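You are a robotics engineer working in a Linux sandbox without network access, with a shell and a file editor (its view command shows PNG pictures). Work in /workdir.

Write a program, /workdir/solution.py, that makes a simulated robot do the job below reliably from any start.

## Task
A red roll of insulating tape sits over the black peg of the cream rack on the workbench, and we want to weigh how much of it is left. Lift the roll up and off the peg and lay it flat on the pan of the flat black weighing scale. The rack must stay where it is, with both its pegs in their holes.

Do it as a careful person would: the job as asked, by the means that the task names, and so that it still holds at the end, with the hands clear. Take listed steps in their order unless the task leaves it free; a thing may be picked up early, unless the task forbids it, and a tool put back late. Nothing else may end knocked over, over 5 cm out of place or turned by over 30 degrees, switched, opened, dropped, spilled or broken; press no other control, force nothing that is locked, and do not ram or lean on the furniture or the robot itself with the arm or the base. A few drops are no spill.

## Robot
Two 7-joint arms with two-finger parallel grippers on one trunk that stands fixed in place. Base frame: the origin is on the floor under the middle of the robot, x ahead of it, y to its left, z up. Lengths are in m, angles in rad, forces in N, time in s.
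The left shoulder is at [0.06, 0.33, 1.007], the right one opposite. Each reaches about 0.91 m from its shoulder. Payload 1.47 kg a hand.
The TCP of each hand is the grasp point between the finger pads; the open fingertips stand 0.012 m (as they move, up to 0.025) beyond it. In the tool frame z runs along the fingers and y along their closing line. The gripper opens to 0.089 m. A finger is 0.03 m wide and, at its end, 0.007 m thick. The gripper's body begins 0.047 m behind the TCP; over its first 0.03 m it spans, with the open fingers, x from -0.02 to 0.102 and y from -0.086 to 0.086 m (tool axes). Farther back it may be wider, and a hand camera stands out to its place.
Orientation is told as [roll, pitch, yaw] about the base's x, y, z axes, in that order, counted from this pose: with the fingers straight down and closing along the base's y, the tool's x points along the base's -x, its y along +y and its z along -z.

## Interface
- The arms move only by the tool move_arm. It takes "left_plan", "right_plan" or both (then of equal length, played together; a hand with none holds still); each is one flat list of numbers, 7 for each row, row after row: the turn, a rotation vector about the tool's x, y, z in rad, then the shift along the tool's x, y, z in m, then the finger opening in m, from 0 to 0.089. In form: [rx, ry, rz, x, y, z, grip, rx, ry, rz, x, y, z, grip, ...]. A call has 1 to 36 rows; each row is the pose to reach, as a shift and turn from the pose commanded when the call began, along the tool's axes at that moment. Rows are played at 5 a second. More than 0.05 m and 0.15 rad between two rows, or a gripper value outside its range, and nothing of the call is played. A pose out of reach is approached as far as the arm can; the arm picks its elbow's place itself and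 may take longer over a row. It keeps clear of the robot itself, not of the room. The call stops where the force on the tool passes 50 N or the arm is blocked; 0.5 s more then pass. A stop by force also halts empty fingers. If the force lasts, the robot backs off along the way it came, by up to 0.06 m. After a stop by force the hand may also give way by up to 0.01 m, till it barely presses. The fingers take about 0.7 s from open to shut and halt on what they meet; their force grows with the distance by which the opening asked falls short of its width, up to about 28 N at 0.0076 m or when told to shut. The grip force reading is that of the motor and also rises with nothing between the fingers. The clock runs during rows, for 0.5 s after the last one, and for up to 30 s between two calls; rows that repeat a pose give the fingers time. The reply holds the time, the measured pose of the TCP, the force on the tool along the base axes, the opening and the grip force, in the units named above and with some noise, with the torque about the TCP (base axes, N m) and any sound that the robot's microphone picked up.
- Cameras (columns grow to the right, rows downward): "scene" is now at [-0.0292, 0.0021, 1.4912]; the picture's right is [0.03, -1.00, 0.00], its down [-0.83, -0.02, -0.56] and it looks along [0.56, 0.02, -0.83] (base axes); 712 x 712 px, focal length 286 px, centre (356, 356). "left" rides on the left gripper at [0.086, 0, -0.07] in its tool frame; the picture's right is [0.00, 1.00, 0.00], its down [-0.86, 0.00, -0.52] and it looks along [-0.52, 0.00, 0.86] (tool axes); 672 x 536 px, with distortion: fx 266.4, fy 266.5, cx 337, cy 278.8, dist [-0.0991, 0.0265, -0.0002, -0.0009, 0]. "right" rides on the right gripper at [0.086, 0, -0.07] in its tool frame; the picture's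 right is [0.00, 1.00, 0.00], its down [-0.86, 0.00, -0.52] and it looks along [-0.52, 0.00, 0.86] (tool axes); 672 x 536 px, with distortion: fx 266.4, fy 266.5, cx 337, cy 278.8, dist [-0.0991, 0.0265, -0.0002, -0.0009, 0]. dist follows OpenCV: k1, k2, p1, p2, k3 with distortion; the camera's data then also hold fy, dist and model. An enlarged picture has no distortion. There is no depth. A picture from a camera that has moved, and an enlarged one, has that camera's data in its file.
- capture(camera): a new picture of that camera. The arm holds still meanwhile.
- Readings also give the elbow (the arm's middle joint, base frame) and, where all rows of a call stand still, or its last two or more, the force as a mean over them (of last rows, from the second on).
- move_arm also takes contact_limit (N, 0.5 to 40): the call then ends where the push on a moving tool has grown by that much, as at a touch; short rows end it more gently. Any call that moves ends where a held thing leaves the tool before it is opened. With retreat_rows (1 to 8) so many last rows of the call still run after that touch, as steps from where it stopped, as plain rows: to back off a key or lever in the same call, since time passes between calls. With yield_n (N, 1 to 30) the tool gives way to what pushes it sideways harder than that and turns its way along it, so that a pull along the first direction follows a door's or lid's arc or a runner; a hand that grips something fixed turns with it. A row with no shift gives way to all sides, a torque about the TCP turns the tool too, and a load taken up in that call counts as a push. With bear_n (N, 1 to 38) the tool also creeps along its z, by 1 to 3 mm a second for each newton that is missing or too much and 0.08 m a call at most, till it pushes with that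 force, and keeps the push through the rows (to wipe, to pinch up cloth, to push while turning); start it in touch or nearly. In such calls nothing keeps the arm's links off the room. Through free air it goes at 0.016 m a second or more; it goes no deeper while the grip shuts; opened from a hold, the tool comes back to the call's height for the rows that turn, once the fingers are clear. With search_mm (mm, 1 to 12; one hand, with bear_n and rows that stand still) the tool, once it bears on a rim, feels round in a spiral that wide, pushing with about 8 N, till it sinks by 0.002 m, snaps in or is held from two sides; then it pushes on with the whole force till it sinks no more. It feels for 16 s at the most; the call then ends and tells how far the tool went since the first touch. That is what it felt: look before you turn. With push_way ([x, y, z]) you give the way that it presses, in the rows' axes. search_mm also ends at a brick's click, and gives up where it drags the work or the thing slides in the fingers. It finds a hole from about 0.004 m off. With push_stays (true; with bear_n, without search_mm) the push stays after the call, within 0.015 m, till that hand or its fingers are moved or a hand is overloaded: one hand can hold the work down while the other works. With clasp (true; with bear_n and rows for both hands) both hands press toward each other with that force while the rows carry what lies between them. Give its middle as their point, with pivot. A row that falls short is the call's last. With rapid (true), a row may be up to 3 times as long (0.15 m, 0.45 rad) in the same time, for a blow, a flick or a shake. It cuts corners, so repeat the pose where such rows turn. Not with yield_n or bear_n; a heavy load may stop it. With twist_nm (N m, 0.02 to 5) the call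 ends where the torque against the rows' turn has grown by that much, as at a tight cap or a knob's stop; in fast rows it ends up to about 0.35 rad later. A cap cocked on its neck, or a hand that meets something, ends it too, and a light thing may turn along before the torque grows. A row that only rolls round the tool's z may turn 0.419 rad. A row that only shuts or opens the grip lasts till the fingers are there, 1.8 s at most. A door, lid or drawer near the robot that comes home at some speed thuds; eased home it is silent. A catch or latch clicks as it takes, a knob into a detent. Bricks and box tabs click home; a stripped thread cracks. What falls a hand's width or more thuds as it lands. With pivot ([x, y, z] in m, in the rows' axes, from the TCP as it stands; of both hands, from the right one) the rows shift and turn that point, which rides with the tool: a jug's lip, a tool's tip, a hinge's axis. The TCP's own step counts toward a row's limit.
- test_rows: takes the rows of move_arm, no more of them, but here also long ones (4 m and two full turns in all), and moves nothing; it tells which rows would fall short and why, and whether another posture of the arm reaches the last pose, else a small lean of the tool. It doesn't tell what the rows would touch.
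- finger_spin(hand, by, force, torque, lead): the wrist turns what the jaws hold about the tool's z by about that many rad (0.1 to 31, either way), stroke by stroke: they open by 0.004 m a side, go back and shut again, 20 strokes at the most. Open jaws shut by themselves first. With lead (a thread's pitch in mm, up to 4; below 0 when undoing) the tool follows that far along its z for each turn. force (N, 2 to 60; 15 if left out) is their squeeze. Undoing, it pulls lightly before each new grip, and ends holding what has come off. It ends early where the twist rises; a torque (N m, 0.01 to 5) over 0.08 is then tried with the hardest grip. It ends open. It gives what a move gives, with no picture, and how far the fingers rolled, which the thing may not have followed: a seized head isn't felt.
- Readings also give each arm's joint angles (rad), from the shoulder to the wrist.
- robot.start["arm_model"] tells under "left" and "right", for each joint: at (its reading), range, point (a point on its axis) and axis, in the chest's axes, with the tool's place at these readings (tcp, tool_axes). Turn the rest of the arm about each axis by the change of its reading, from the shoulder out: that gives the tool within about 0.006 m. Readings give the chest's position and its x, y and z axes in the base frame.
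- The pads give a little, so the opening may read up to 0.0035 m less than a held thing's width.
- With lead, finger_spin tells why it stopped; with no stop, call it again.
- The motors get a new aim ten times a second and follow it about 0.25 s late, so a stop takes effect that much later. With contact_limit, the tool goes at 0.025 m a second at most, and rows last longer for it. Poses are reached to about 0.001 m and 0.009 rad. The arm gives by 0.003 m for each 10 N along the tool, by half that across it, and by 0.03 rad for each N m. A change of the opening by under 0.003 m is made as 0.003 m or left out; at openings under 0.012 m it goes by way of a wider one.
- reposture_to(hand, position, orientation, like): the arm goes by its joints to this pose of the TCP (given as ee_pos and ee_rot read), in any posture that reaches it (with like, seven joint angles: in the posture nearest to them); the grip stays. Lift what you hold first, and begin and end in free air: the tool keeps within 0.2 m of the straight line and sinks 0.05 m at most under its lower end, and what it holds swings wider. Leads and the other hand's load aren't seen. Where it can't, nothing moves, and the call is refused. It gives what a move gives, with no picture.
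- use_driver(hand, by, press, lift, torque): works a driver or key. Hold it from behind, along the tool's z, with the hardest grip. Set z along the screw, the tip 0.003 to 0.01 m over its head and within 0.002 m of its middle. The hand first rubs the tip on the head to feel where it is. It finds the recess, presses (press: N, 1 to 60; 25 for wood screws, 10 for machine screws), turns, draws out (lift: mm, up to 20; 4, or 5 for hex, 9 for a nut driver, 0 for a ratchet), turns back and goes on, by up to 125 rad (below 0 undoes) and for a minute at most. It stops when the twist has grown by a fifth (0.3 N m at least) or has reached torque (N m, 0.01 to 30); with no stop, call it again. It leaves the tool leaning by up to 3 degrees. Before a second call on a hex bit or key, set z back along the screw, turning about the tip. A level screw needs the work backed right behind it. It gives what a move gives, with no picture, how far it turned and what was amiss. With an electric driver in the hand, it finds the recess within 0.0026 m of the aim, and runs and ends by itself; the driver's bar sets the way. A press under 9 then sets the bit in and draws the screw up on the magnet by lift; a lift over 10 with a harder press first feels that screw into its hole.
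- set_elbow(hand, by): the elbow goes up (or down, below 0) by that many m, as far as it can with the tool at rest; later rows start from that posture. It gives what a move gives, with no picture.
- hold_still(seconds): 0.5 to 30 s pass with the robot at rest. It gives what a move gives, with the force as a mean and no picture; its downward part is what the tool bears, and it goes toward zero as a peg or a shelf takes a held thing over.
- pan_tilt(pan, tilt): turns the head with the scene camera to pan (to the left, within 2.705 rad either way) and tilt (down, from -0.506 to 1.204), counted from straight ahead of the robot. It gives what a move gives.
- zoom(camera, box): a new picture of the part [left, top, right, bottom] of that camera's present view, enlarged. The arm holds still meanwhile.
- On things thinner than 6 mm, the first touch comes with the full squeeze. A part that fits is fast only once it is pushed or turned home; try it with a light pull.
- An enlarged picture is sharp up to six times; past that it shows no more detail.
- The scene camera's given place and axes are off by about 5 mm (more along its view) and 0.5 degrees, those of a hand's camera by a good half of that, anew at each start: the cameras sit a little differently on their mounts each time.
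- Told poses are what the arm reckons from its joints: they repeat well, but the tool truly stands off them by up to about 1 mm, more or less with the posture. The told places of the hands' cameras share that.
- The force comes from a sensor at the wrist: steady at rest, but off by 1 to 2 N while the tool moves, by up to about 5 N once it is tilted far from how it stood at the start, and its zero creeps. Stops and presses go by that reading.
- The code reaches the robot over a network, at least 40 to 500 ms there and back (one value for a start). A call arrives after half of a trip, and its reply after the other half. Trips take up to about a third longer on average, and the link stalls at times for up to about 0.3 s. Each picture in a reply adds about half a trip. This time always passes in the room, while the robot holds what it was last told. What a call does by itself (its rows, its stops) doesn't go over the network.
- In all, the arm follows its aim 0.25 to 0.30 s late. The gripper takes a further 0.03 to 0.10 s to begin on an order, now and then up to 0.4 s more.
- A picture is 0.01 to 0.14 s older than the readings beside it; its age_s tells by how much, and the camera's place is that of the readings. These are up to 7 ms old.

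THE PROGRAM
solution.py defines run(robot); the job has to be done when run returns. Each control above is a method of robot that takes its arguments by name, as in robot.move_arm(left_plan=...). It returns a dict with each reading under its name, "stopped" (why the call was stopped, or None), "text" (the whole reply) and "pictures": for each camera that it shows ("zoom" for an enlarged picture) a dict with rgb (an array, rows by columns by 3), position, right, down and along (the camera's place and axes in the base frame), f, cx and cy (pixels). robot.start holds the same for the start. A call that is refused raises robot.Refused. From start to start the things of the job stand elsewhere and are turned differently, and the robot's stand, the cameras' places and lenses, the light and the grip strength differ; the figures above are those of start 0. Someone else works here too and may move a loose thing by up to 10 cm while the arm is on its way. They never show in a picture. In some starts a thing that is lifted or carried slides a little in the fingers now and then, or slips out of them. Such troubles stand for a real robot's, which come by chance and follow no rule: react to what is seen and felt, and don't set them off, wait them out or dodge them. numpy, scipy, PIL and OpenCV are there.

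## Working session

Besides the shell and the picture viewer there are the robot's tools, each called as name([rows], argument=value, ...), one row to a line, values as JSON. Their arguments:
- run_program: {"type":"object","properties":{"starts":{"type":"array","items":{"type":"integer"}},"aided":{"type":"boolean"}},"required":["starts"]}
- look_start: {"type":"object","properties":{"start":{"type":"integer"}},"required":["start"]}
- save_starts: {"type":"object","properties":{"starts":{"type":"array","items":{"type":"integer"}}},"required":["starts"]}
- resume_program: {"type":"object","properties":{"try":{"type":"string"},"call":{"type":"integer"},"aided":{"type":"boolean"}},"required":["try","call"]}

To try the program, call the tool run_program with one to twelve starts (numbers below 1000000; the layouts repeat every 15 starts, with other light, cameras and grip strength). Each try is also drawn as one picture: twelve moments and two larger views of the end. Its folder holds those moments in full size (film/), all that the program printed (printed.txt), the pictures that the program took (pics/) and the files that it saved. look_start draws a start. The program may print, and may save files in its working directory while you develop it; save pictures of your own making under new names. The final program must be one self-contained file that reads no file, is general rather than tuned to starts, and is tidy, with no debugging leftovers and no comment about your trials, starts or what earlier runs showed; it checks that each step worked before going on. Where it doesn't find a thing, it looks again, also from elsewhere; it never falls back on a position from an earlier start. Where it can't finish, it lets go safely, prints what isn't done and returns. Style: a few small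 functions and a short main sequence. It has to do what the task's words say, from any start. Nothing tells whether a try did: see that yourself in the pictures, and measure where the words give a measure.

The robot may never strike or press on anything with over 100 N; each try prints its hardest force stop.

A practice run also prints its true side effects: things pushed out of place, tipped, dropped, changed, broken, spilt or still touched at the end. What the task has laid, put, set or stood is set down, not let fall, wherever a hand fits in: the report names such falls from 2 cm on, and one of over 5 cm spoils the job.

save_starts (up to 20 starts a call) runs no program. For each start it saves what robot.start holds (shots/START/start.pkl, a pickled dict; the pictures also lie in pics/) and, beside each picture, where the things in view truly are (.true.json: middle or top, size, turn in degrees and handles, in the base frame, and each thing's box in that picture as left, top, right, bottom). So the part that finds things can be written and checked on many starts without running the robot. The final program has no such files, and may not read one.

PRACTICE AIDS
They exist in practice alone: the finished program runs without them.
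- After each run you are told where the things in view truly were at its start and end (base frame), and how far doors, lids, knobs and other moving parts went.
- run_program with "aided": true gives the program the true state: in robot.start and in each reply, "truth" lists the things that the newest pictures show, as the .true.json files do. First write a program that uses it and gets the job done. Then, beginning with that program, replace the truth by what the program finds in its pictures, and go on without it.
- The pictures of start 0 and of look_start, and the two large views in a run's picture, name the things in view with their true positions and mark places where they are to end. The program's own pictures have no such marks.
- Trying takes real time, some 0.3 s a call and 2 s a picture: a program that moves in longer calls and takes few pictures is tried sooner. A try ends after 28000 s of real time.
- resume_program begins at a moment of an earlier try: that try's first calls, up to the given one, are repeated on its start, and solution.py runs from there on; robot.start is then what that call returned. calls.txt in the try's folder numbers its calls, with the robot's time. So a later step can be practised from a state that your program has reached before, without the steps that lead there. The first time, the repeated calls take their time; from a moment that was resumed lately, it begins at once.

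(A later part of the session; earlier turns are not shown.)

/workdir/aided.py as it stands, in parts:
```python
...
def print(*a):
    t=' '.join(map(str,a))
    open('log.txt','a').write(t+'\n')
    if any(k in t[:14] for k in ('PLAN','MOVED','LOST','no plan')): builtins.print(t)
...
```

```bash
cd /workdir && cat solution.py
```

```text
"""Lift the red roll of tape off its peg and lay it flat on the pan of the scale.

Each round looks at the bench, picks a hand and a grasp, and moves the roll. Where
no one hand reaches both the roll and the pan, the roll is handed over on the bench.
"""
from dataclasses import dataclass, field

import cv2
import numpy as np
from scipy.optimize import least_squares
from scipy.spatial.transform import Rotation

UP = np.array([0.0, 0.0, 1.0])
ROUNDS = 9

# The things' sizes, in m. Heights count from the bench top.
ROLL_R, CORE_R, ROLL_H = 0.0322, 0.020, 0.019
RACK_SIZE = (0.150, 0.044, 0.022)
PEG_STEP, PEG_R, PEG_TOP = 0.056, 0.005, 0.056
SCALE_SIZE = (0.220, 0.170, 0.018)
DISPLAY_AT, DISPLAY_SIZE = -0.084, (0.028, 0.066)
PAN_AT, PAN_HALF = 0.018, 0.070

# The gripper: openings, and its parts as boxes of (x, |y|, z) in the tool frame.
OPEN, ON_ROLL, PINCH = 0.089, 0.066, 0.045
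FINGER_HALF, TIP_GAP = 0.015, 0.003
HAND_BOXES = np.array([
    [[-0.015, 0.033, -0.047], [0.015, 0.045, 0.020]],     # finger on the roll
    [[-0.015, 0.044, -0.047], [0.015, 0.057, 0.013]],     # open finger
    [[-0.015, 0.033, -0.047], [0.015, 0.072, -0.025]],    # knuckle
    [[-0.020, -0.086, -0.077], [0.102, 0.086, -0.047]],   # body and camera
    [[-0.045, -0.060, -0.200], [0.105, 0.060, -0.077]],   # wrist
])
ELBOW_UP = [0.0, -0.45, 0.0, 2.1, 0.0, 1.45, 0.0]
HOVER, HEADROOM = 0.075, 0.018


class NotDone(Exception):
    """The job cannot be finished."""


# ---------------------------------------------------------------- geometry

def unit(v):
    return v / np.linalg.norm(v, axis=-1, keepdims=True)


def apart(a, b):
    return np.linalg.norm(a - b)


def turn_2d(angle):
    return np.array([[np.cos(angle), -np.sin(angle)], [np.sin(angle), np.cos(angle)]])


def turn_between(a, b):
    """Rotation vector, in the axes a, that takes them to the axes b."""
    return Rotation.from_matrix(a.T @ b).as_rotvec()


def box_distance(points, half):
    """Signed distance of points from a box about the origin."""
    over = np.abs(points) - half
    return np.linalg.norm(np.maximum(over, 0), axis=-1) + np.minimum(over.max(axis=-1), 0)


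def grid(half_x, half_y, step):
    """Points about the origin, as an array of rows by columns by (x, y)."""
    nx, ny = round(half_x / step), round(half_y / step)
    return step * np.stack(np.meshgrid(np.arange(-nx, nx + 1), np.arange(-ny, ny + 1)), axis=-1)


def at_height(xy, z):
    return np.concatenate([xy, np.full((*xy.shape[:-1], 1), z)], axis=-1)


@dataclass
class Roll:
    centre: np.ndarray
    axis: np.ndarray

    @property
    def flat(self):
        return self.axis[2] > np.cos(np.radians(6))

    @property
    def foot(self):
        """The point that it rests on."""
        bottom = self.centre - self.axis * ROLL_H / 2
        return bottom if self.flat else bottom - ROLL_R * unit(UP - self.axis[2] * self.axis)


@dataclass
class Slab:
    """A flat block on the bench: the rack or the scale."""
    xy: np.ndarray
    yaw: float
    size: tuple

    def to_base(self, uv):
        return self.xy + np.asarray(uv) @ turn_2d(self.yaw).T

    def to_local(self, xy):
        return (xy - self.xy) @ turn_2d(self.yaw)

    def distance(self, xy):
        return box_distance(self.to_local(xy), np.array(self.size[:2]) / 2)

    def top(self, bench):
        uv = grid(self.size[0] / 2, self.size[1] / 2, 0.0055).reshape(-1, 2)
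        return at_height(self.to_base(uv), bench + self.size[2])


@dataclass
class World:
    """What has been seen and felt so far."""
    bench: float = None
    roll: Roll = None
    rack: Slab = None
    scale: Slab = None
    overview: dict = None
    on_peg: bool = True
    failed_grasps: list = field(default_factory=list)

    @property
    def pan(self):
        return at_height(self.scale.to_base([PAN_AT, 0]), self.bench + SCALE_SIZE[2])

    def obstacles(self):
        """Points on the scale, the rack and every place where a peg may stand."""
        around = [[PEG_R, 0], [-PEG_R, 0], [0, PEG_R], [0, -PEG_R]]
        pegs = self.rack.to_base([[u + du, dv] for u in (-PEG_STEP, 0, PEG_STEP) for du, dv in around])
        columns = [at_height(pegs, self.bench + z) for z in np.linspace(RACK_SIZE[2], PEG_TOP, 6)]
        return np.concatenate([self.scale.top(self.bench), self.rack.top(self.bench), *columns])

    def settle(self, roll, eye):
        """Slide a roll along the line of sight until it rests on what lies under it."""
        reach = ROLL_R / 2 if roll.flat else 0.0
        tops = [slab.size[2] for slab in (self.rack, self.scale) if slab and slab.distance(roll.foot[:2]) < reach]
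        rise = self.bench + max(tops, default=0.0) - roll.foot[2]
        sight = roll.centre - eye
        if abs(rise) > 0.011 + 0.02 * np.linalg.norm(sight):
            rise = 0.0
        return Roll(roll.centre + sight * rise / sight[2], UP if roll.flat else roll.axis)

    def roll_on_pan(self):
        offset = self.scale.to_local(self.roll.centre[:2]) - [PAN_AT, 0]
        return self.roll.flat and np.abs(offset).max() < PAN_HALF - ROLL_R + 0.005


# ---------------------------------------------------------------- seeing

def camera_axes(pic):
    return np.array([pic["right"], pic["down"], pic["along"]])


def lens(pic):
    matrix = np.array([[pic["f"], 0, pic["cx"]], [0, pic.get("fy", pic["f"]), pic["cy"]], [0, 0, 1]])
    return matrix, np.asarray(pic.get("dist", np.zeros(5)), float)


def red_blobs(rgb):
    """Masks of the strongly red patches, largest first."""
    r, g, b = np.moveaxis(cv2.GaussianBlur(np.float32(rgb), (0, 0), 0.8), -1, 0)
    count, labels, stats, _ = cv2.connectedComponentsWithStats(np.uint8(np.maximum(g, b) < 0.67 * r - 8))
    areas = stats[:, cv2.CC_STAT_AREA]
    return [np.uint8(labels == i) for i in sorted(range(1, count), key=lambda i: -areas[i])[:8] if areas[i] >= 25]


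def hole_of(blob):
    """Mask of the opening that a patch surrounds, or None."""
    inside = cv2.fillConvexPoly(np.zeros_like(blob), cv2.convexHull(cv2.findNonZero(blob)), 1)
    width = round(0.12 * np.sqrt(inside.sum())) | 1
    disc = cv2.getStructuringElement(cv2.MORPH_ELLIPSE, (width, width))
    hole = cv2.morphologyEx(inside & (1 - blob), cv2.MORPH_OPEN, disc)
    return hole if hole.sum() > 0.05 * inside.sum() else None


def tangent_planes(pic, mask):
    """Outward normals of planes through the camera that touch a patch all round."""
    outline = max(cv2.findContours(mask, cv2.RETR_EXTERNAL, cv2.CHAIN_APPROX_NONE)[0], key=len)
    rays = cv2.undistortPoints(outline.astype(float), *lens(pic))[:, 0]
    angles = np.linspace(0, 2 * np.pi, 48, endpoint=False)
    ways = np.column_stack([np.cos(angles), np.sin(angles)])
    return unit(np.column_stack([ways, -(rays @ ways.T).max(axis=0)]) @ camera_axes(pic))


def ring_gaps(params, outer, inner):
    """How far a ring at params (offset from the camera, axis) misses the tangent planes."""
    offset, axis = params[:3], unit(params[3:])
    face = offset - np.sign(offset @ axis) * axis * ROLL_H / 2
    rim = ROLL_R * np.linalg.norm(np.cross(outer, axis), axis=1) + np.abs(outer @ axis) * ROLL_H / 2
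    core = CORE_R * np.linalg.norm(np.cross(inner, axis), axis=1)
    return np.concatenate([outer @ offset + rim, inner @ face + core, [1e-3 * (np.linalg.norm(params[3:]) - 1)]])


def fit_roll(pic, blob):
    """The roll whose outline and core match a red patch, or None if it is no such ring."""
    hole = hole_of(blob)
    if hole is None:
        return None
    planes = tangent_planes(pic, blob), tangent_planes(pic, hole)
    offset = np.linalg.lstsq(planes[0], np.full(len(planes[0]), -ROLL_R), rcond=None)[0]
    guesses = unit(np.array([UP, [1, 0, 0.5], [-1, 0, 0.5], [0, 1, 0.5], [0, -1, 0.5]]))
    fit = min((least_squares(ring_gaps, [*offset, *axis], args=planes, loss="soft_l1", f_scale=3e-4,
                             x_scale=[0.01] * 3 + [0.3] * 3) for axis in guesses), key=lambda fit: fit.cost)
    roll = Roll(pic["position"] + fit.x[:3], unit(fit.x[3:]) * np.copysign(1, fit.x[5]))
    return roll if np.abs(fit.fun).mean() < 0.0012 and 0.55 < roll.centre[2] < 1.1 else None


def zoom_on(robot, camera, blob):
    height, width = blob.shape
    x, y, w, h = cv2.boundingRect(blob)
    half = max(1.6 * max(w, h), width / 12)
    box = np.array([x + w / 2, y + h / 2] * 2) + half * np.array([-1, -1, 1, 1])
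    box = np.clip(box, 0, [width, height] * 2)
    return robot.zoom(camera=camera, box=[int(v) for v in box])["pictures"]["zoom"]


def find_roll(robot, camera, pic):
    """Enlarge the red patches in turn; returns the roll and its close view, or None."""
    for blob in sorted(red_blobs(pic["rgb"]), key=lambda blob: hole_of(blob) is None):
        close = zoom_on(robot, camera, blob)
        for patch in red_blobs(close["rgb"])[:3]:
            roll = fit_roll(close, patch)
            if roll:
                return roll, close
    return None


def top_view(pic, xy, z):
    """The picture's brightness at points of a level plane, and which of them are in plain view."""
    seen = (at_height(xy, z) - pic["position"]) @ camera_axes(pic).T
    u, v = np.moveaxis(seen[..., :2] / np.maximum(seen[..., 2:], 1e-3), -1, 0)
    matrix, (k1, k2, *_) = lens(pic)
    bend = 1 + k1 * (u * u + v * v) + k2 * (u * u + v * v) ** 2
    cols = np.float32(np.clip(matrix[0, 0] * u * bend + matrix[0, 2], -9, 9999))
    rows = np.float32(np.clip(matrix[1, 1] * v * bend + matrix[1, 2], -9, 9999))
    rgb = np.float32(cv2.remap(pic["rgb"], cols, rows, cv2.INTER_LINEAR, borderMode=cv2.BORDER_REPLICATE))
    height, width = pic["rgb"].shape[:2]
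    in_frame = (cols >= 0) & (cols < width) & (rows >= 0) & (rows < height)
    roll = rgb[..., 0] > 1.5 * rgb[..., 1] + 12
    own_fingers = ("dist" in pic) & (v > 0.07) & (np.abs(u) < v + 0.45)
    return rgb.mean(axis=-1), in_frame & ~roll & ~own_fingers


def match(darkness, clear, xy, template, degrees, window):
    """Slide and turn a template over a top view, within a window about its middle.

    Returns the best place and turn, how well it agrees, and the share of it that is in view.
    """
    step = xy[0, 1, 0] - xy[0, 0, 0]
    allowed = np.linalg.norm(xy - xy.mean(axis=(0, 1)), axis=-1) <= window
    tries = []
    for yaw in np.radians(degrees):
        weights = np.float32(template(grid(50 * step, 50 * step, step) @ turn_2d(yaw)))
        score = cv2.filter2D(np.float32(darkness * clear), -1, weights, borderType=cv2.BORDER_CONSTANT)
        at = np.unravel_index(np.where(allowed, score, -np.inf).argmax(), score.shape)
        tries.append((score[at], at, yaw, np.abs(weights)))
    score, at, yaw, weights = max(tries, key=lambda t: t[0])
    in_view = cv2.filter2D(np.float32(clear), -1, weights, borderType=cv2.BORDER_CONSTANT)[at]
    return xy[at], yaw, score / max(in_view, 1), in_view / weights.sum()


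def scale_template(uv):
    """Dark within the rounded outline, light around it and in the display."""
    edge = box_distance(uv, np.array(SCALE_SIZE[:2]) / 2 - 0.02) - 0.02
    display = box_distance(uv - [DISPLAY_AT, 0], np.array(DISPLAY_SIZE) / 2) < 0
    return np.select([display, edge < -0.016, edge < 0, edge < 0.016], [-1.5, 0.15, 1, -1], 0)


def find_scale(pic, bench, near=None):
    """The scale, anywhere in reach or close to where it was last seen; else None."""
    if near:
        xy, degrees = near.xy + grid(0.3, 0.3, 0.004), np.degrees(near.yaw) + np.arange(-60, 61, 3)
    else:
        xy, degrees = [0.7, 0] + grid(0.48, 0.8, 0.004), np.arange(0, 360, 5)
    grey, clear = top_view(pic, xy, bench + SCALE_SIZE[2])
    if clear.mean() < 0.02:
        return None
    darkness = np.clip((0.55 - grey / np.percentile(grey[clear], 80)) / 0.15, -1, 1)
    place, yaw, agreement, in_view = match(darkness, clear, xy, scale_template, degrees, 0.16 if near else 1.0)
    plain = agreement > 0.56 and in_view > 0.28
    as_expected = near and apart(place, near.xy) < 0.03 and abs(yaw - near.yaw) < 0.12
    return Slab(place, yaw, SCALE_SIZE) if plain or (as_expected and agreement > 0.42 and in_view > 0.2) else None


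def rack_template(uv):
    """Both ends lighter than the shade beside them, and a dark, empty hole in one."""
    edge = box_distance(uv, np.array(RACK_SIZE[:2]) / 2)
    hole = np.linalg.norm(uv - [PEG_STEP, 0], axis=-1)
    zones = [np.abs(uv[..., 0]) < ROLL_R, hole < 0.005, hole < 0.010, edge < -0.004, edge < 0, edge < 0.004]
    return np.select(zones, [0, 6, -2, 0, -1, 1], 0)


def find_rack(pic, roll):
    """The rack under a roll that sits over its middle peg; else None."""
    xy = roll.centre[:2] + grid(0.11, 0.11, 0.0016)
    grey, clear = top_view(pic, xy, roll.centre[2] - ROLL_H / 2)
    darkness = np.clip((1 - grey / (cv2.medianBlur(np.uint8(grey), 15) + 1.0)) / 0.08, -1, 1)
    place, yaw, agreement, _ = match(darkness, clear, xy, rack_template, np.arange(0, 360, 4), 0.018)
    return Slab(place, yaw, RACK_SIZE) if agreement > 0.22 else None


def capture(robot, camera):
    return robot.capture(camera=camera)["pictures"][camera]


def look(robot, camera, world):
    """Update the world from one camera; True if it saw the roll."""
    pic = capture(robot, camera)
    if camera == "scene":
        world.overview = pic
    roll, close = find_roll(robot, camera, pic) or (None, None)
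    if roll and world.on_peg:
        world.bench = roll.centre[2] - ROLL_H / 2 - RACK_SIZE[2]
        world.rack = find_rack(close, roll) or world.rack
    if world.bench is not None:
        world.scale = find_scale(pic, world.bench, None if camera == "scene" else world.scale) or world.scale
    if roll:
        world.roll = world.settle(roll, pic["position"])
    return roll is not None


def viewpoints(robot, arms):
    """Bring one camera after another to bear on the bench, and name it."""
    yield "scene"
    for pan in (0.45, -0.45, 0.0):
        robot.pan_tilt(pan=pan, tilt=0.75)
        yield "scene"
    for arm in arms:
        for y in (0.3, 0.0):
            arm.move(np.array([0.6, y * arm.side, 1.08]), tool_axes(0.0, 0.6))
            yield arm.name
        arm.park()


def survey(robot, arms, world):
    """Find the roll and the scale afresh, with the hands out of the way."""
    for arm in arms:
        arm.park()
    world.roll = world.scale = None
    for camera in viewpoints(robot, arms):
        look(robot, camera, world)
        if world.roll and world.rack and world.scale:
            return
    missing = next(name for name in ("roll", "rack", "scale") if not getattr(world, name))
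    raise NotDone(f"the {missing} was not found")


# ---------------------------------------------------------------- the arms

def tool_axes(heading, tilt):
    """Fingers leaning by tilt toward heading, closing level across it, the camera on the far side."""
    return Rotation.from_euler("yz", [-tilt, heading]).as_matrix() @ np.diag([1.0, -1.0, -1.0])


def tip_depth(opening, tilt):
    """How far the fingers' lowest corner lies under the TCP; they reach out as they shut."""
    length = np.sqrt(0.055 ** 2 - (opening / 2 - 0.009) ** 2) - 0.0295
    return length * np.cos(tilt) + FINGER_HALF * np.sin(tilt)


def seat(tilt):
    """The held roll's centre in the tool frame, with the fingertips just over its lower face."""
    corner = np.array([-FINGER_HALF, 0.0, tip_depth(ON_ROLL, 0.0)])
    ahead = FINGER_HALF * max(0.1, 1 - tilt)
    return corner + tool_axes(0.0, tilt).T @ [ahead, 0.0, ROLL_H / 2 - TIP_GAP]


class Arm:
    def __init__(self, robot, name):
        self.robot, self.name, self.reading, self.grip = robot, name, robot.start, OPEN
        self.side = 1 if name == "left" else -1
        model = robot.start["arm_model"][name]
        _, shoulder, _, elbow, _, wrist, flange = np.array(model["point"])
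        self.shoulder = shoulder + robot.start["chest position"]
        self.length = apart(shoulder, elbow) + apart(elbow, wrist)
        self.hand_along = (model["tcp"] - wrist) @ unit(model["tcp"] - flange)
        self.hand_aside = np.sqrt(apart(model["tcp"], wrist) ** 2 - self.hand_along ** 2)

    @property
    def pos(self):
        return np.array(self.reading[f"{self.name}_ee_pos"])

    @property
    def axes(self):
        return Rotation.from_euler("xyz", self.reading[f"{self.name}_ee_rot"]).as_matrix() @ np.diag([-1.0, 1.0, -1.0])

    @property
    def holding(self):
        return self.grip == PINCH and self.reading[f"{self.name}_finger_gap"] > ON_ROLL - 0.010

    def bearing(self, point):
        return np.arctan2(*(point - self.shoulder)[[1, 0]])

    def reaches(self, pos, axes):
        """Whether the elbow stays a little bent at this pose of the tool."""
        way = pos - self.hand_along * axes[:, 2] - self.shoulder
        along = way @ axes[:, 2]
        return np.hypot(along, apart(way, along * axes[:, 2]) - self.hand_aside) < self.length - 0.016

    def way_to(self, pos, axes, step):
        """Poses on the straight line to a goal, so many m apart."""
        turn, shift = turn_between(self.axes, axes), pos - self.pos
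        count = int(np.clip(np.ceil(max(np.linalg.norm(shift) / step, np.linalg.norm(turn) / 0.12)), 1, 36))
        return [(self.pos + share * shift, self.axes @ Rotation.from_rotvec(share * turn).as_matrix())
                for share in np.arange(1, count + 1) / count]

    def follow(self, way, **limits):
        """Go through the poses, one a row; True if the tool got to the last."""
        rows = [[*turn_between(self.axes, axes), *(pos - self.pos) @ self.axes, self.grip] for pos, axes in way]
        self.reading = self.robot.move_arm(**{f"{self.name}_plan": np.ravel(rows).tolist()}, **limits)
        pos, axes = way[-1]
        there = apart(self.pos, pos) < 0.005 and np.linalg.norm(turn_between(self.axes, axes)) < 0.04
        return there and not self.reading["stopped"]

    def move(self, pos, axes=None, grip=None, step=0.035, **limits):
        self.grip = grip or self.grip
        return self.follow(self.way_to(pos, self.axes if axes is None else axes, step), **limits)

        self.move(self.pos, grip=opening)

    def feel(self, pos):
        """Creep toward pos; True once something has stopped the tool twice at the same place."""
        for _ in range(5):
            before = self.pos
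            self.move(pos, step=0.002, contact_limit=2.5)
            if not self.reading["stopped"]:
                return False
            if apart(self.pos, before) < 0.0015:
                return True
        return False

    def way_out(self, pos):
        """A place higher up and nearer to the shoulder, by which the hand comes and goes."""
        return pos + 0.05 * UP + 0.07 * unit((self.shoulder - pos) * [1, 1, 0])

    def withdraw(self):
        self.move(self.pos + 0.06 * UP, step=0.02)
        self.move(self.way_out(self.pos), grip=OPEN)

    def park(self):
        """Wait beside the work, with the wrist in the middle of its range."""
        home = np.array([0.40, 0.42 * self.side, 1.08])
        if apart(self.pos, home) < 0.01 and np.linalg.norm(turn_between(self.axes, tool_axes(0.0, 0.0))) < 0.1:
            return
        try:
            self.reading = self.robot.reposture_to(
                hand=self.name, position=home.tolist(), orientation=[0.0, 0.0, np.pi], like=ELBOW_UP)
        except self.robot.Refused:
            self.move(home)


# ---------------------------------------------------------------- planning

@dataclass
class Grasp:
    """A hand, its heading and its tilt against the roll's axis."""
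    arm: Arm
    heading: float
    tilt: float

    def pose_at(self, roll):
        lean = Rotation.align_vectors([roll.axis], [UP])[0].as_matrix()
        axes = lean @ tool_axes(self.heading, self.tilt)
        return roll.centre - axes @ seat(self.tilt), axes

    def pose_to_lay(self, spot):
        axes = tool_axes(self.arm.bearing(spot), self.tilt)
        return spot + UP * ROLL_H / 2 - axes @ seat(self.tilt), axes

    def held_roll(self, pos, axes):
        return Roll(pos + axes @ seat(self.tilt), axes @ tool_axes(0.0, self.tilt).T @ UP)

    def can_lay(self, spot):
        pos, axes = self.pose_to_lay(spot)
        return self.arm.reaches(pos, axes) and self.arm.reaches(pos + 0.055 * UP, axes)

    def spot_on_pan(self, world):
        """The place nearest the pan's middle where this grasp can lay the roll, or None."""
        nearer = unit((self.arm.shoulder - world.pan) * [1, 1, 0])
        return next(filter(self.can_lay, (world.pan + shift * nearer for shift in (0.0, 0.014, 0.028))), None)


def clearance(pos, axes, points):
    """The least distance between the hand at a pose and the points."""
    local = (points - pos) @ axes
    local[:, 1] = np.abs(local[:, 1])
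    return min(box_distance(local - (low + high) / 2, (high - low) / 2).min() for low, high in HAND_BOXES)


def lowest_point(pos, axes):
    heights = [np.minimum(box[0] * up, box[1] * up).sum() for box in HAND_BOXES for up in (axes[2], axes[2] * [1, -1, 1])]
    return pos[2] + min(heights)


def merit(grasp, world, obstacles):
    """Rate a grasp: room for the fingers first, then no handover, then an upright, untwisted hand."""
    arm, roll = grasp.arm, world.roll
    pos, axes = grasp.pose_at(roll)
    in_reach = arm.reaches(pos, axes) and arm.reaches(pos + HOVER * roll.axis, axes)
    if not in_reach or lowest_point(pos, axes) < min(world.bench, roll.foot[2]):
        return -np.inf
    above_lower_face = (obstacles - roll.centre) @ roll.axis > 0.005 - ROLL_H / 2
    room = min(clearance(pos, axes, obstacles[above_lower_face]), 0.015)
    spot = grasp.spot_on_pan(world)
    detour = 2.0 if spot is None else 20 * apart(spot, world.pan)
    strain = grasp.tilt + 0.15 * abs(grasp.heading - arm.bearing(pos)) + 2 * abs(axes[2, 1])
    failures = sum(np.linalg.norm(turn_between(axes, tried)) < 0.4 for tried in world.failed_grasps)
    return 200 * room - detour - strain - 3 * failures


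def choose_grasp(arms, world, current=None):
    """The best grasp; the current one is kept while it is nearly as good."""
    grasps = [Grasp(arm, arm.bearing(world.roll.centre) + twist, tilt) for arm in arms
              for tilt in np.radians([0, 10, 20, 25, 30, 35, 40, 45, 52]) for twist in np.linspace(-1.5, 1.5, 21)]
    if all(grasp.spot_on_pan(world) is None for grasp in grasps):
        raise NotDone("the pan is out of reach")
    obstacles = world.obstacles()
    merits = [merit(grasp, world, obstacles) for grasp in grasps]
    if max(merits) == -np.inf:
        raise NotDone("no hand can take the roll where it lies")
    if current and merit(current, world, obstacles) > max(merits) - 0.5:
        return current
    return grasps[int(np.argmax(merits))]


def passing_height(grasp, pos, axes, world):
    """The tool's height at which the held roll and the fingers clear what stands at a place."""
    roll, obstacles = grasp.held_roll(pos, axes), world.obstacles()
    across = roll.centre + np.outer([-0.03, 0.0, 0.03], axes[:, 1])
    near = np.linalg.norm(obstacles[:, None, :2] - across[:, :2], axis=-1).min(axis=1) < ROLL_R + 0.014
    return pos[2] - roll.foot[2] + obstacles[near, 2].max(initial=world.pan[2]) + HEADROOM


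def handover_spot(grasp, arms, world):
    """A bare patch of the bench, near the roll, that both hands reach."""
    step = 0.005
    xy = [0.6, 0] + grid(0.35, 0.5, step)
    grey, clear = top_view(world.overview, xy, world.bench)
    light = np.percentile(grey[clear], 70)
    contrast = cv2.morphologyEx(cv2.blur(grey, (2, 2)), cv2.MORPH_GRADIENT, np.ones((3, 3)))
    bare = clear & (grey > 0.65 * light) & (contrast < 0.1 * light)
    bare &= (world.rack.distance(xy) > 0) & (world.scale.distance(xy) > 0)
    room = step * cv2.distanceTransform(np.uint8(bare), cv2.DIST_L2, 5)
    cost = np.linalg.norm(xy - world.roll.centre[:2], axis=-1) - 10 * np.minimum(room, 0.09)
    roomy = room > ROLL_R + 0.02
    for spot in at_height(xy[roomy][np.argsort(cost[roomy])], world.bench):
        if grasp.can_lay(spot) and all(Grasp(arm, 0.0, 0.3).can_lay(spot) for arm in arms):
            return spot
    raise NotDone("there is no free place to hand the roll over")


# ---------------------------------------------------------------- handling

def line_up(robot, arms, world):
    """Bring a hand over the roll until its own camera confirms the grasp; None if it can't."""
    grasp = choose_grasp(arms, world)
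    for _ in range(5):
        arm, expected = grasp.arm, world.roll
        for other in arms:
            if other is not arm:
                other.park()
        pos, axes = grasp.pose_at(expected)
        hover = pos + HOVER * expected.axis
        hover[2] = max(hover[2], world.bench + PEG_TOP + 0.05)
        if apart(arm.pos, hover) > 0.15:
            arm.move(arm.way_out(hover), axes)
        if not arm.move(hover, axes):
            world.failed_grasps.append(axes)
            break
        if not look(robot, arm.name, world):
            break
        kept, grasp = grasp, choose_grasp(arms, world, grasp)
        if grasp is kept and apart(world.roll.centre, expected.centre) < 0.03:
            return grasp
    arm.move(arm.way_out(arm.pos))
    return None


def feel_roll(grasp, world):
    """Touch the roll's upper face with the fingertips and correct its height; True if it is there."""
    arm, roll = grasp.arm, world.roll
    pos, axes = grasp.pose_at(roll)
    touch = pos + roll.axis * (ROLL_H - TIP_GAP + tip_depth(PINCH, grasp.tilt) - tip_depth(ON_ROLL, grasp.tilt))
    if not arm.move(touch + 0.018 * roll.axis, axes, grip=PINCH, step=0.02) or not arm.feel(touch - 0.014 * roll.axis):
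        return False
    error = (arm.pos - touch) @ roll.axis
    roll.centre = roll.centre + error * roll.axis
    if world.on_peg:
        world.bench += error
    return arm.move(arm.pos + 0.004 * roll.axis)


def take(grasp, world):
    """Grip the roll across its outside; True if the hand holds it."""
    arm = grasp.arm
    if not feel_roll(grasp, world):
        return False
    pos, axes = grasp.pose_at(world.roll)
    arm.set_grip(OPEN)
    if arm.move(pos, axes, step=0.004, contact_limit=4):
        arm.set_grip(PINCH)
        world.on_peg = False
    if not arm.holding:
        world.failed_grasps.append(axes)
    return arm.holding


def carry(grasp, world, spot):
    """Lift the roll and bring it level over a spot, sinking once it is past the pegs; True if still held."""
    arm = grasp.arm
    way = arm.way_to(*grasp.pose_to_lay(spot), step=0.02)
    needed = [passing_height(grasp, pos, axes, world) for pos, axes in way]
    heights = [max(*needed, arm.pos[2])]
    for i in range(len(way)):
        heights.append(max(*needed[i:], heights[-1] - 0.012))
    way = [(at_height(pos[:2], z), axes) for (pos, axes), z in zip(way, heights[1:])]
    arrived = arm.move(at_height(arm.pos[:2], heights[0]), step=0.01) and arm.follow(way)
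    world.roll = grasp.held_roll(arm.pos, arm.axes)
    return arrived and arm.holding


def set_down(arm, world, tilt):
    """Lower the roll until it is felt to rest, and let go; True if it was held till then."""
    lowest = at_height(arm.pos[:2], world.bench + tip_depth(ON_ROLL, tilt) - 0.005)
    rests = arm.feel(lowest) and arm.holding
    arm.set_grip(OPEN)
    return rests


def deliver(robot, arms, grasp, world):
    """Carry the held roll to the pan, or else to the other hand's reach; True if it was laid on the pan."""
    arm = grasp.arm
    for _ in range(4):
        spot = grasp.spot_on_pan(world)
        if spot is None:
            break
        if not carry(grasp, world, spot):
            return False
        scale = find_scale(capture(robot, arm.name), world.bench, world.scale)
        if scale is None:
            break
        world.scale = scale
        seen = grasp.spot_on_pan(world)
        if seen is not None and apart(seen, spot) < 0.025:
            return lay(grasp, world, seen)
    spot = handover_spot(grasp, arms, world)
    if carry(grasp, world, spot):
        lay(grasp, world, spot)
    return False


def lay(grasp, world, spot):
    pos, axes = grasp.pose_to_lay(spot)
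    return grasp.arm.move(pos + HEADROOM * UP, axes, step=0.012) and set_down(grasp.arm, world, grasp.tilt)


def let_go(arm, world):
    """Set down whatever the hand still holds, and take the hand away."""
    if arm.holding:
        set_down(arm, world, np.arccos(min(-arm.axes[2, 2], 1.0)))
    arm.withdraw()


def move_roll(robot, arms, world):
    """One go at moving the roll; True if it was set down on the pan."""
    grasp = line_up(robot, arms, world)
    if grasp is None:
        return False
    try:
        return take(grasp, world) and deliver(robot, arms, grasp, world)
    finally:
        let_go(grasp.arm, world)


def run(robot):
    arms, world = [Arm(robot, "left"), Arm(robot, "right")], World()
    try:
        survey(robot, arms, world)
        for _ in range(ROUNDS):
            laid = move_roll(robot, arms, world)
            survey(robot, arms, world)
            if laid and world.roll_on_pan():
                print("Done: the red roll lies flat on the pan of the scale.")
                return
        raise NotDone("too many tries failed")
    except (NotDone, robot.Refused) as reason:
        print(f"Not done: the red roll has not been confirmed flat on the pan; {reason}.")
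```

```bash
cd /workdir && for s in 012_start1005 012_start1011 015_start1021 015_start1026 015_start1027; do echo "== $s"; cut -c1-170 runs/$s/calls.txt | head -70; ls runs/$s/pics | grep png | tr '\n' ' '; echo; done
```

```text
== 012_start1005
1 3.3 s reposture_to
2 7.0 s reposture_to
3 7.0 s capture
4 7.2 s zoom
5 12.0 s move_arm
6 13.4 s move_arm
7 13.5 s capture
8 13.6 s zoom
9 16.1 s move_arm
10 19.5 s move_arm
11 20.7 s move_arm
12 21.5 s move_arm
13 22.6 s move_arm
14 24.4 s move_arm
15 26.2 s move_arm
16 28.0 s move_arm
17 29.2 s move_arm
18 30.6 s move_arm
19 33.1 s reposture_to
20 33.1 s capture
21 33.3 s zoom
22 37.9 s move_arm
23 39.1 s move_arm
24 39.2 s capture
25 39.3 s zoom
26 41.3 s move_arm
27 44.1 s move_arm
28 45.2 s move_arm
29 46.0 s move_arm
30 47.2 s move_arm
31 49.2 s move_arm
32 50.4 s move_arm
33 52.2 s move_arm
34 55.2 s move_arm
35 55.3 s capture
36 56.4 s move_arm
37 59.3 s move_arm
38 60.4 s move_arm
39 61.4 s move_arm
40 62.6 s move_arm
41 63.9 s move_arm
42 65.4 s reposture_to
43 65.5 s capture
44 65.6 s zoom
000_left.png 000_right.png 000_scene.png 004_scene.png 005_zoom.png 009_left.png 010_zoom.png 025_scene.png 026_zoom.png 030_left.png 031_zoom.png 043_left.png 053_scene.png 054_zoom.png 
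== 012_start1011
1 3.3 s reposture_to
2 6.6 s reposture_to
3 6.7 s capture
4 6.8 s zoom
5 10.2 s move_arm
6 11.5 s move_arm
7 11.6 s capture
8 11.7 s zoom
9 13.4 s move_arm
10 16.6 s move_arm
11 17.7 s move_arm
12 18.5 s move_arm
13 19.7 s move_arm
14 21.5 s move_arm
15 22.7 s move_arm
16 24.5 s move_arm
17 25.9 s move_arm
18 27.1 s move_arm
19 29.1 s reposture_to
20 29.2 s capture
21 29.3 s zoom
22 32.7 s move_arm
23 34.1 s move_arm
24 34.2 s capture
25 34.3 s zoom
26 35.8 s move_arm
27 38.8 s move_arm
28 40.0 s move_arm
29 40.8 s move_arm
30 42.0 s move_arm
31 43.8 s move_arm
32 45.0 s move_arm
33 46.8 s move_arm
34 49.9 s move_arm
35 50.0 s capture
36 51.0 s move_arm
37 54.0 s move_arm
38 55.2 s move_arm
39 56.4 s move_arm
40 57.8 s move_arm
41 59.2 s move_arm
42 61.2 s reposture_to
43 61.3 s capture
44 61.5 s zoom
000_left.png 000_right.png 000_scene.png 004_scene.png 005_zoom.png 008_right.png 009_zoom.png 025_scene.png 026_zoom.png 029_right.png 030_zoom.png 043_right.png 053_scene.png 054_zoom.png 
== 015_start1021
1 3.2 s reposture_to
2 6.5 s reposture_to
3 6.7 s capture
4 6.9 s zoom
5 10.1 s move_arm
6 11.4 s move_arm
7 11.5 s capture
8 11.7 s zoom
9 13.3 s move_arm
10 16.3 s move_arm
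11 17.5 s move_arm
12 18.4 s move_arm
13 19.6 s move_arm
14 21.5 s move_arm
15 22.8 s move_arm
16 24.3 s move_arm
17 25.8 s move_arm
18 27.2 s move_arm
19 29.0 s reposture_to
20 29.1 s capture
21 29.4 s zoom
22 32.5 s move_arm
23 34.0 s move_arm
24 34.1 s capture
25 34.3 s zoom
26 36.3 s move_arm
27 39.4 s move_arm
28 40.6 s move_arm
29 41.5 s move_arm
30 42.8 s move_arm
31 44.9 s move_arm
32 46.5 s move_arm
33 48.3 s move_arm
34 51.4 s move_arm
35 51.5 s capture
36 52.6 s move_arm
37 55.5 s move_arm
38 56.7 s move_arm
39 57.8 s move_arm
40 59.3 s move_arm
41 60.8 s move_arm
42 63.5 s reposture_to
43 63.6 s capture
44 63.8 s zoom
000_left.png 000_right.png 000_scene.png 004_scene.png 005_zoom.png 008_right.png 009_zoom.png 025_scene.png 026_zoom.png 029_right.png 030_zoom.png 044_right.png 054_scene.png 055_zoom.png 
== 015_start1026
1 3.3 s reposture_to
2 6.9 s reposture_to
3 6.9 s capture
4 7.0 s zoom
5 10.5 s move_arm
6 12.4 s move_arm
7 12.5 s capture
8 12.6 s zoom
9 14.2 s move_arm
10 17.2 s move_arm
11 18.3 s move_arm
12 19.1 s move_arm
13 21.1 s move_arm
14 22.9 s move_arm
15 24.1 s move_arm
16 25.5 s move_arm
17 26.7 s move_arm
18 28.0 s move_arm
19 29.7 s reposture_to
20 29.7 s capture
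21 29.8 s zoom
22 33.7 s move_arm
23 35.1 s move_arm
24 35.1 s capture
25 35.2 s zoom
26 37.8 s move_arm
27 40.7 s move_arm
28 41.9 s move_arm
29 42.7 s move_arm
30 43.9 s move_arm
31 45.9 s move_arm
32 47.1 s move_arm
33 48.9 s move_arm
34 51.8 s move_arm
35 51.9 s capture
36 52.8 s move_arm
37 56.0 s move_arm
38 57.2 s move_arm
39 58.4 s move_arm
40 59.8 s move_arm
41 61.1 s move_arm
42 63.2 s reposture_to
43 63.3 s capture
44 63.4 s zoom
000_left.png 000_right.png 000_scene.png 004_scene.png 005_zoom.png 009_right.png 010_zoom.png 025_scene.png 026_zoom.png 030_right.png 031_zoom.png 044_right.png 054_scene.png 055_zoom.png 
== 015_start1027
1 3.5 s reposture_to
2 6.9 s reposture_to
3 7.2 s capture
4 7.7 s zoom
5 12.1 s move_arm
6 14.3 s move_arm
7 14.6 s capture
8 15.1 s zoom
9 17.9 s move_arm
10 18.2 s capture
11 18.7 s zoom
12 20.4 s move_arm
13 23.7 s move_arm
14 25.1 s move_arm
15 26.1 s move_arm
16 27.5 s move_arm
17 29.6 s move_arm
18 31.0 s move_arm
19 33.0 s move_arm
20 35.6 s move_arm
21 36.8 s move_arm
22 39.9 s move_arm
23 41.3 s move_arm
24 42.5 s move_arm
25 44.0 s move_arm
26 45.5 s move_arm
27 48.0 s reposture_to
28 48.2 s capture
29 48.7 s zoom
30 53.7 s move_arm
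31 55.1 s move_arm
32 55.4 s capture
33 55.9 s zoom
34 57.9 s move_arm
35 61.7 s move_arm
36 63.4 s move_arm
37 64.8 s move_arm
38 67.2 s reposture_to
39 67.5 s capture
40 68.0 s zoom
41 73.2 s move_arm
42 75.4 s move_arm
43 75.7 s capture
44 76.1 s zoom
45 78.6 s move_arm
46 78.9 s capture
47 79.4 s zoom
48 81.6 s move_arm
49 84.8 s move_arm
50 86.3 s move_arm
51 87.3 s move_arm
52 88.8 s move_arm
53 90.8 s move_arm
54 92.2 s move_arm
55 94.7 s move_arm
56 97.9 s move_arm
57 98.2 s capture
58 99.5 s move_arm
59 102.7 s move_arm
60 104.1 s move_arm
61 105.3 s move_arm
62 106.9 s move_arm
63 108.5 s move_arm
64 111.7 s reposture_to
65 111.9 s capture
66 112.4 s zoom
000_left.png 000_right.png 000_scene.png 004_scene.png 005_zoom.png 009_right.png 010_zoom.png 012_right.png 013_zoom.png 035_scene.png 036_zoom.png 040_left.png 041_zoom.png 049_scene.png 050_zoom.png 054_left.png 055_zoom.png 058_left.png 059_zoom.png 072_left.png 082_scene.png 083_zoom.png 
```

View /workdir/runs/015_start1021/film.png

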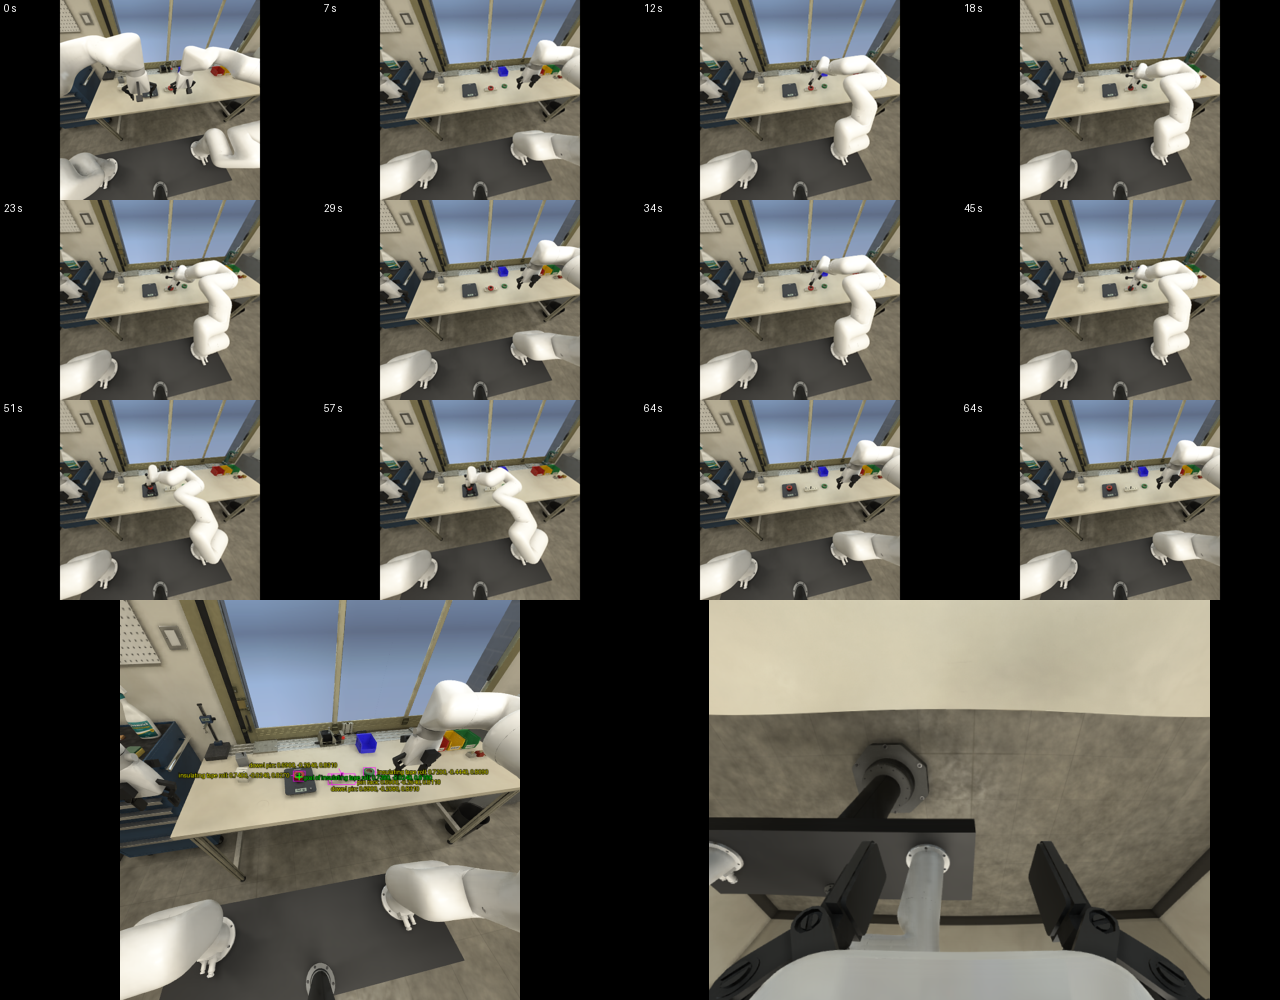

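```bash
cd /workdir && python3 - <<'E'
from PIL import Image, ImageDraw
rows = {
 "012_start1005": ["005_zoom","026_zoom","031_zoom","054_zoom"],
 "012_start1011": ["005_zoom","026_zoom","030_zoom","054_zoom"],
 "015_start1021": ["005_zoom","026_zoom","030_zoom","055_zoom"],
 "015_start1026": ["005_zoom","026_zoom","031_zoom","055_zoom"],
 "015_start1027": ["005_zoom","036_zoom","041_zoom","050_zoom","083_zoom"],
}
S=270
out=Image.new("RGB",(5*S,5*S))
for i,(r,ps) in enumerate(rows.items()):
    for j,p in enumerate(ps):
        im=Image.open(f"runs/{r}/pics/{p}.png").convert("RGB"); im.thumbnail((S,S))
        ImageDraw.Draw(im).text((3,3),f"{r[-4:]} {p}",fill=(0,0,255))
        out.paste(im,(j*S,i*S))
out.save("extra_rounds.png")
E
cat runs/015_start1027/pics/040_left.json | head -c 600; echo; cmp runs/015_start1028/solution.py solution.py && cmp runs/012_start1005/solution.py solution.py && echo identical
```

```text
{"position": [0.6978, -0.14, 1.0146], "right": [-0.5908, -0.8069, -0.0015], "down": [-0.7966, 0.5835, -0.1579], "along": [0.1283, -0.0921, -0.9875], "f": 266.4, "cx": 337.0, "cy": 278.8, "fy": 266.5, "dist": [-0.0991, 0.0265, -0.0002, -0.0009, 0], "model": "radial", "age_s": 0.094}
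identical
```

View /workdir/extra_rounds.png

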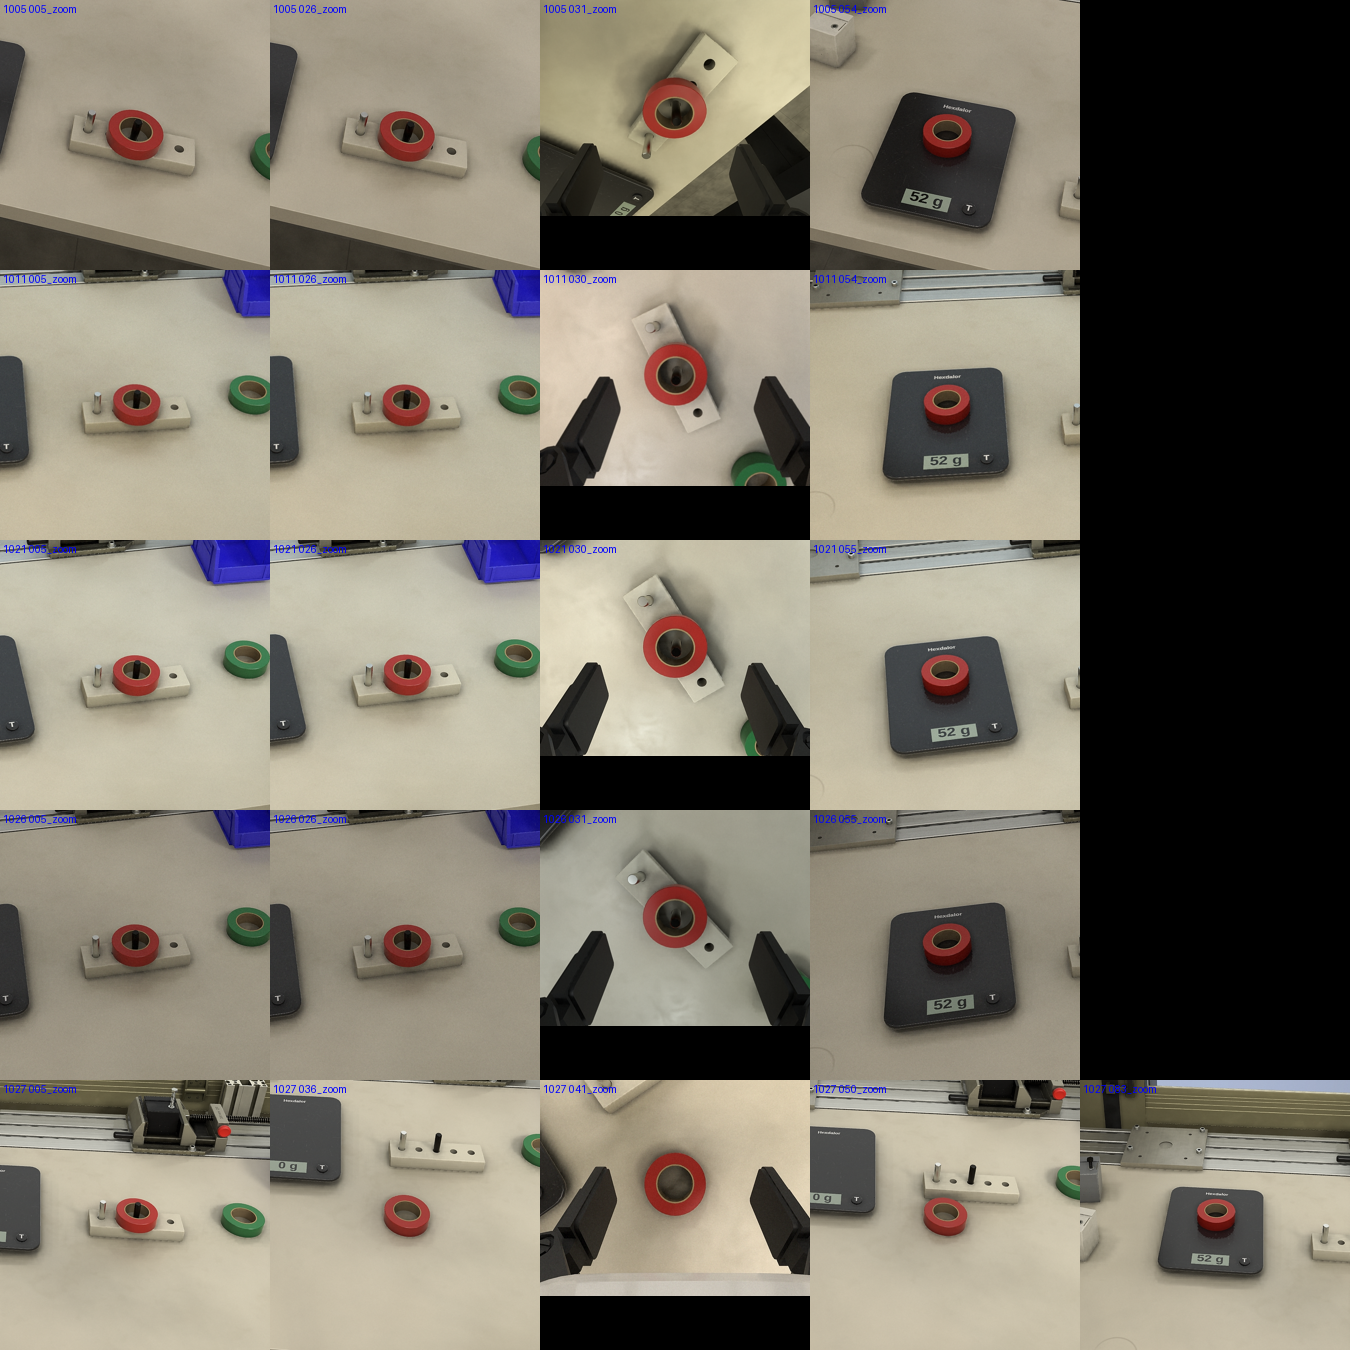

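```bash
cd /workdir && cat > solution.py <<'E'
def run(robot):
    s = robot.start
    print("stopped:", s.get("stopped"))
    print(s.get("text", "")[:700])
E
```

```text
(no output)
```

resume_program(try="015_start1021", call=16)

```text
start 1021: the program ran to its end; ended at 24 s after 0 calls; force stops 0; side effects: none; picture: runs/016_start1021/film.png
truly, at the start (base frame, m): insulating tape roll middle [0.69, -0.264, 0.831], turned -90.0 degrees; bench scale pan top [0.738, -0.024, 0.818], turned -90.0 degrees; dowel pin middle [0.69, -0.264, 0.831], turned -90.0 degrees; dowel pin middle [0.69, -0.208, 0.831], turned -90.0 degrees; bench scale tare button middle [0.634, -0.079, 0.819], slid to -0.0 (shut 0.0, open 0.002); pin rack middle [0.69, -0.264, 0.811], turned -90.0 degrees
truly, at the end (base frame, m): insulating tape roll middle [0.689, -0.264, 0.831], turned -88.0 degrees; bench scale pan top [0.738, -0.024, 0.818], turned -90.0 degrees; dowel pin middle [0.69, -0.264, 0.831], turned -90.0 degrees; pin rack middle [0.69, -0.264, 0.811], turned -90.0 degrees; dowel pin middle [0.69, -0.208, 0.831], turned -90.0 degrees; insulating tape roll middle [0.72, -0.444, 0.809], turned -90.0 degrees; bench scale tare button middle [0.634, -0.079, 0.819], slid to -0.0 (shut 0.0, open 0.002); bench scale middle [0.72, -0.024, 0.809], turned -90.0 degrees; parts bin middle [0.982, -0.511, 0.838], turned -92.0 degrees; vise release button middle [1.065, -0.373, 0.848], slid to -0.0 (shut 0.0, open 0.006); long bolt middle [1.105, -0.277, 0.889], turned -90.0 degrees; test block middle [1.112, -0.259, 0.843], turned -90.0 degrees; vise jaw middle [1.114, -0.304, 0.833], slid to 0.0616 (shut 0.0, open 0.097)
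truly, parts that move: bench scale tare button slides from 0 (shut) to 2 (open) mm: -0 at the start, -0 to -0 on the way, -0 at the end; vise release button slides from 0 (shut) to 6 (open) mm: -0 at the start, -0 to -0 on the way, -0 at the end; vise jaw slides from 0 (shut) to 97 (open) mm: 61.6 at the start, 61.6 to 61.6 on the way, 61.6 at the end
stopped: stopped in row 5 (right hand): the held thing left the tool; the commanded pose is now the measured one
time: 24.3
left_ee_pos: [0.3999, 0.4202, 1.08]
left_ee_rot: [0.004, 0.001, 3.138]
left_wrist_force: [-0.2, 0.1, 0.0]
left_moment: [-0.02, -0.02, -0.01]
left_finger_gap: 0.0887
left_gripper_force: 0.0
left_joint angles: [-0.066, -0.436, -0.154, 2.133, -0.061, 1.44, -0.201]
left_elbow: [-0.0171, 0.333, 1.294]
right_ee_pos: [0.6879, -0.2631, 0.8835]
right_ee_rot: [-0.005, 0.345, -2.291]
right_wrist_force: [-0.7, -0.1, 0.7]
right_moment: [0.0, -0.07, -0.03]
right_finger_gap: 0.0447
right_gripper_force: 0.1
right_joint angles: [0.106, 0.473, -0.077, 1.731, 0.429, 0.744, -1.098]
right_elbow: [0.239, -0.315, 1.2439]
right joints allow a turn about the tool's z of: [4.363, -2.793]
chest position: [0
```

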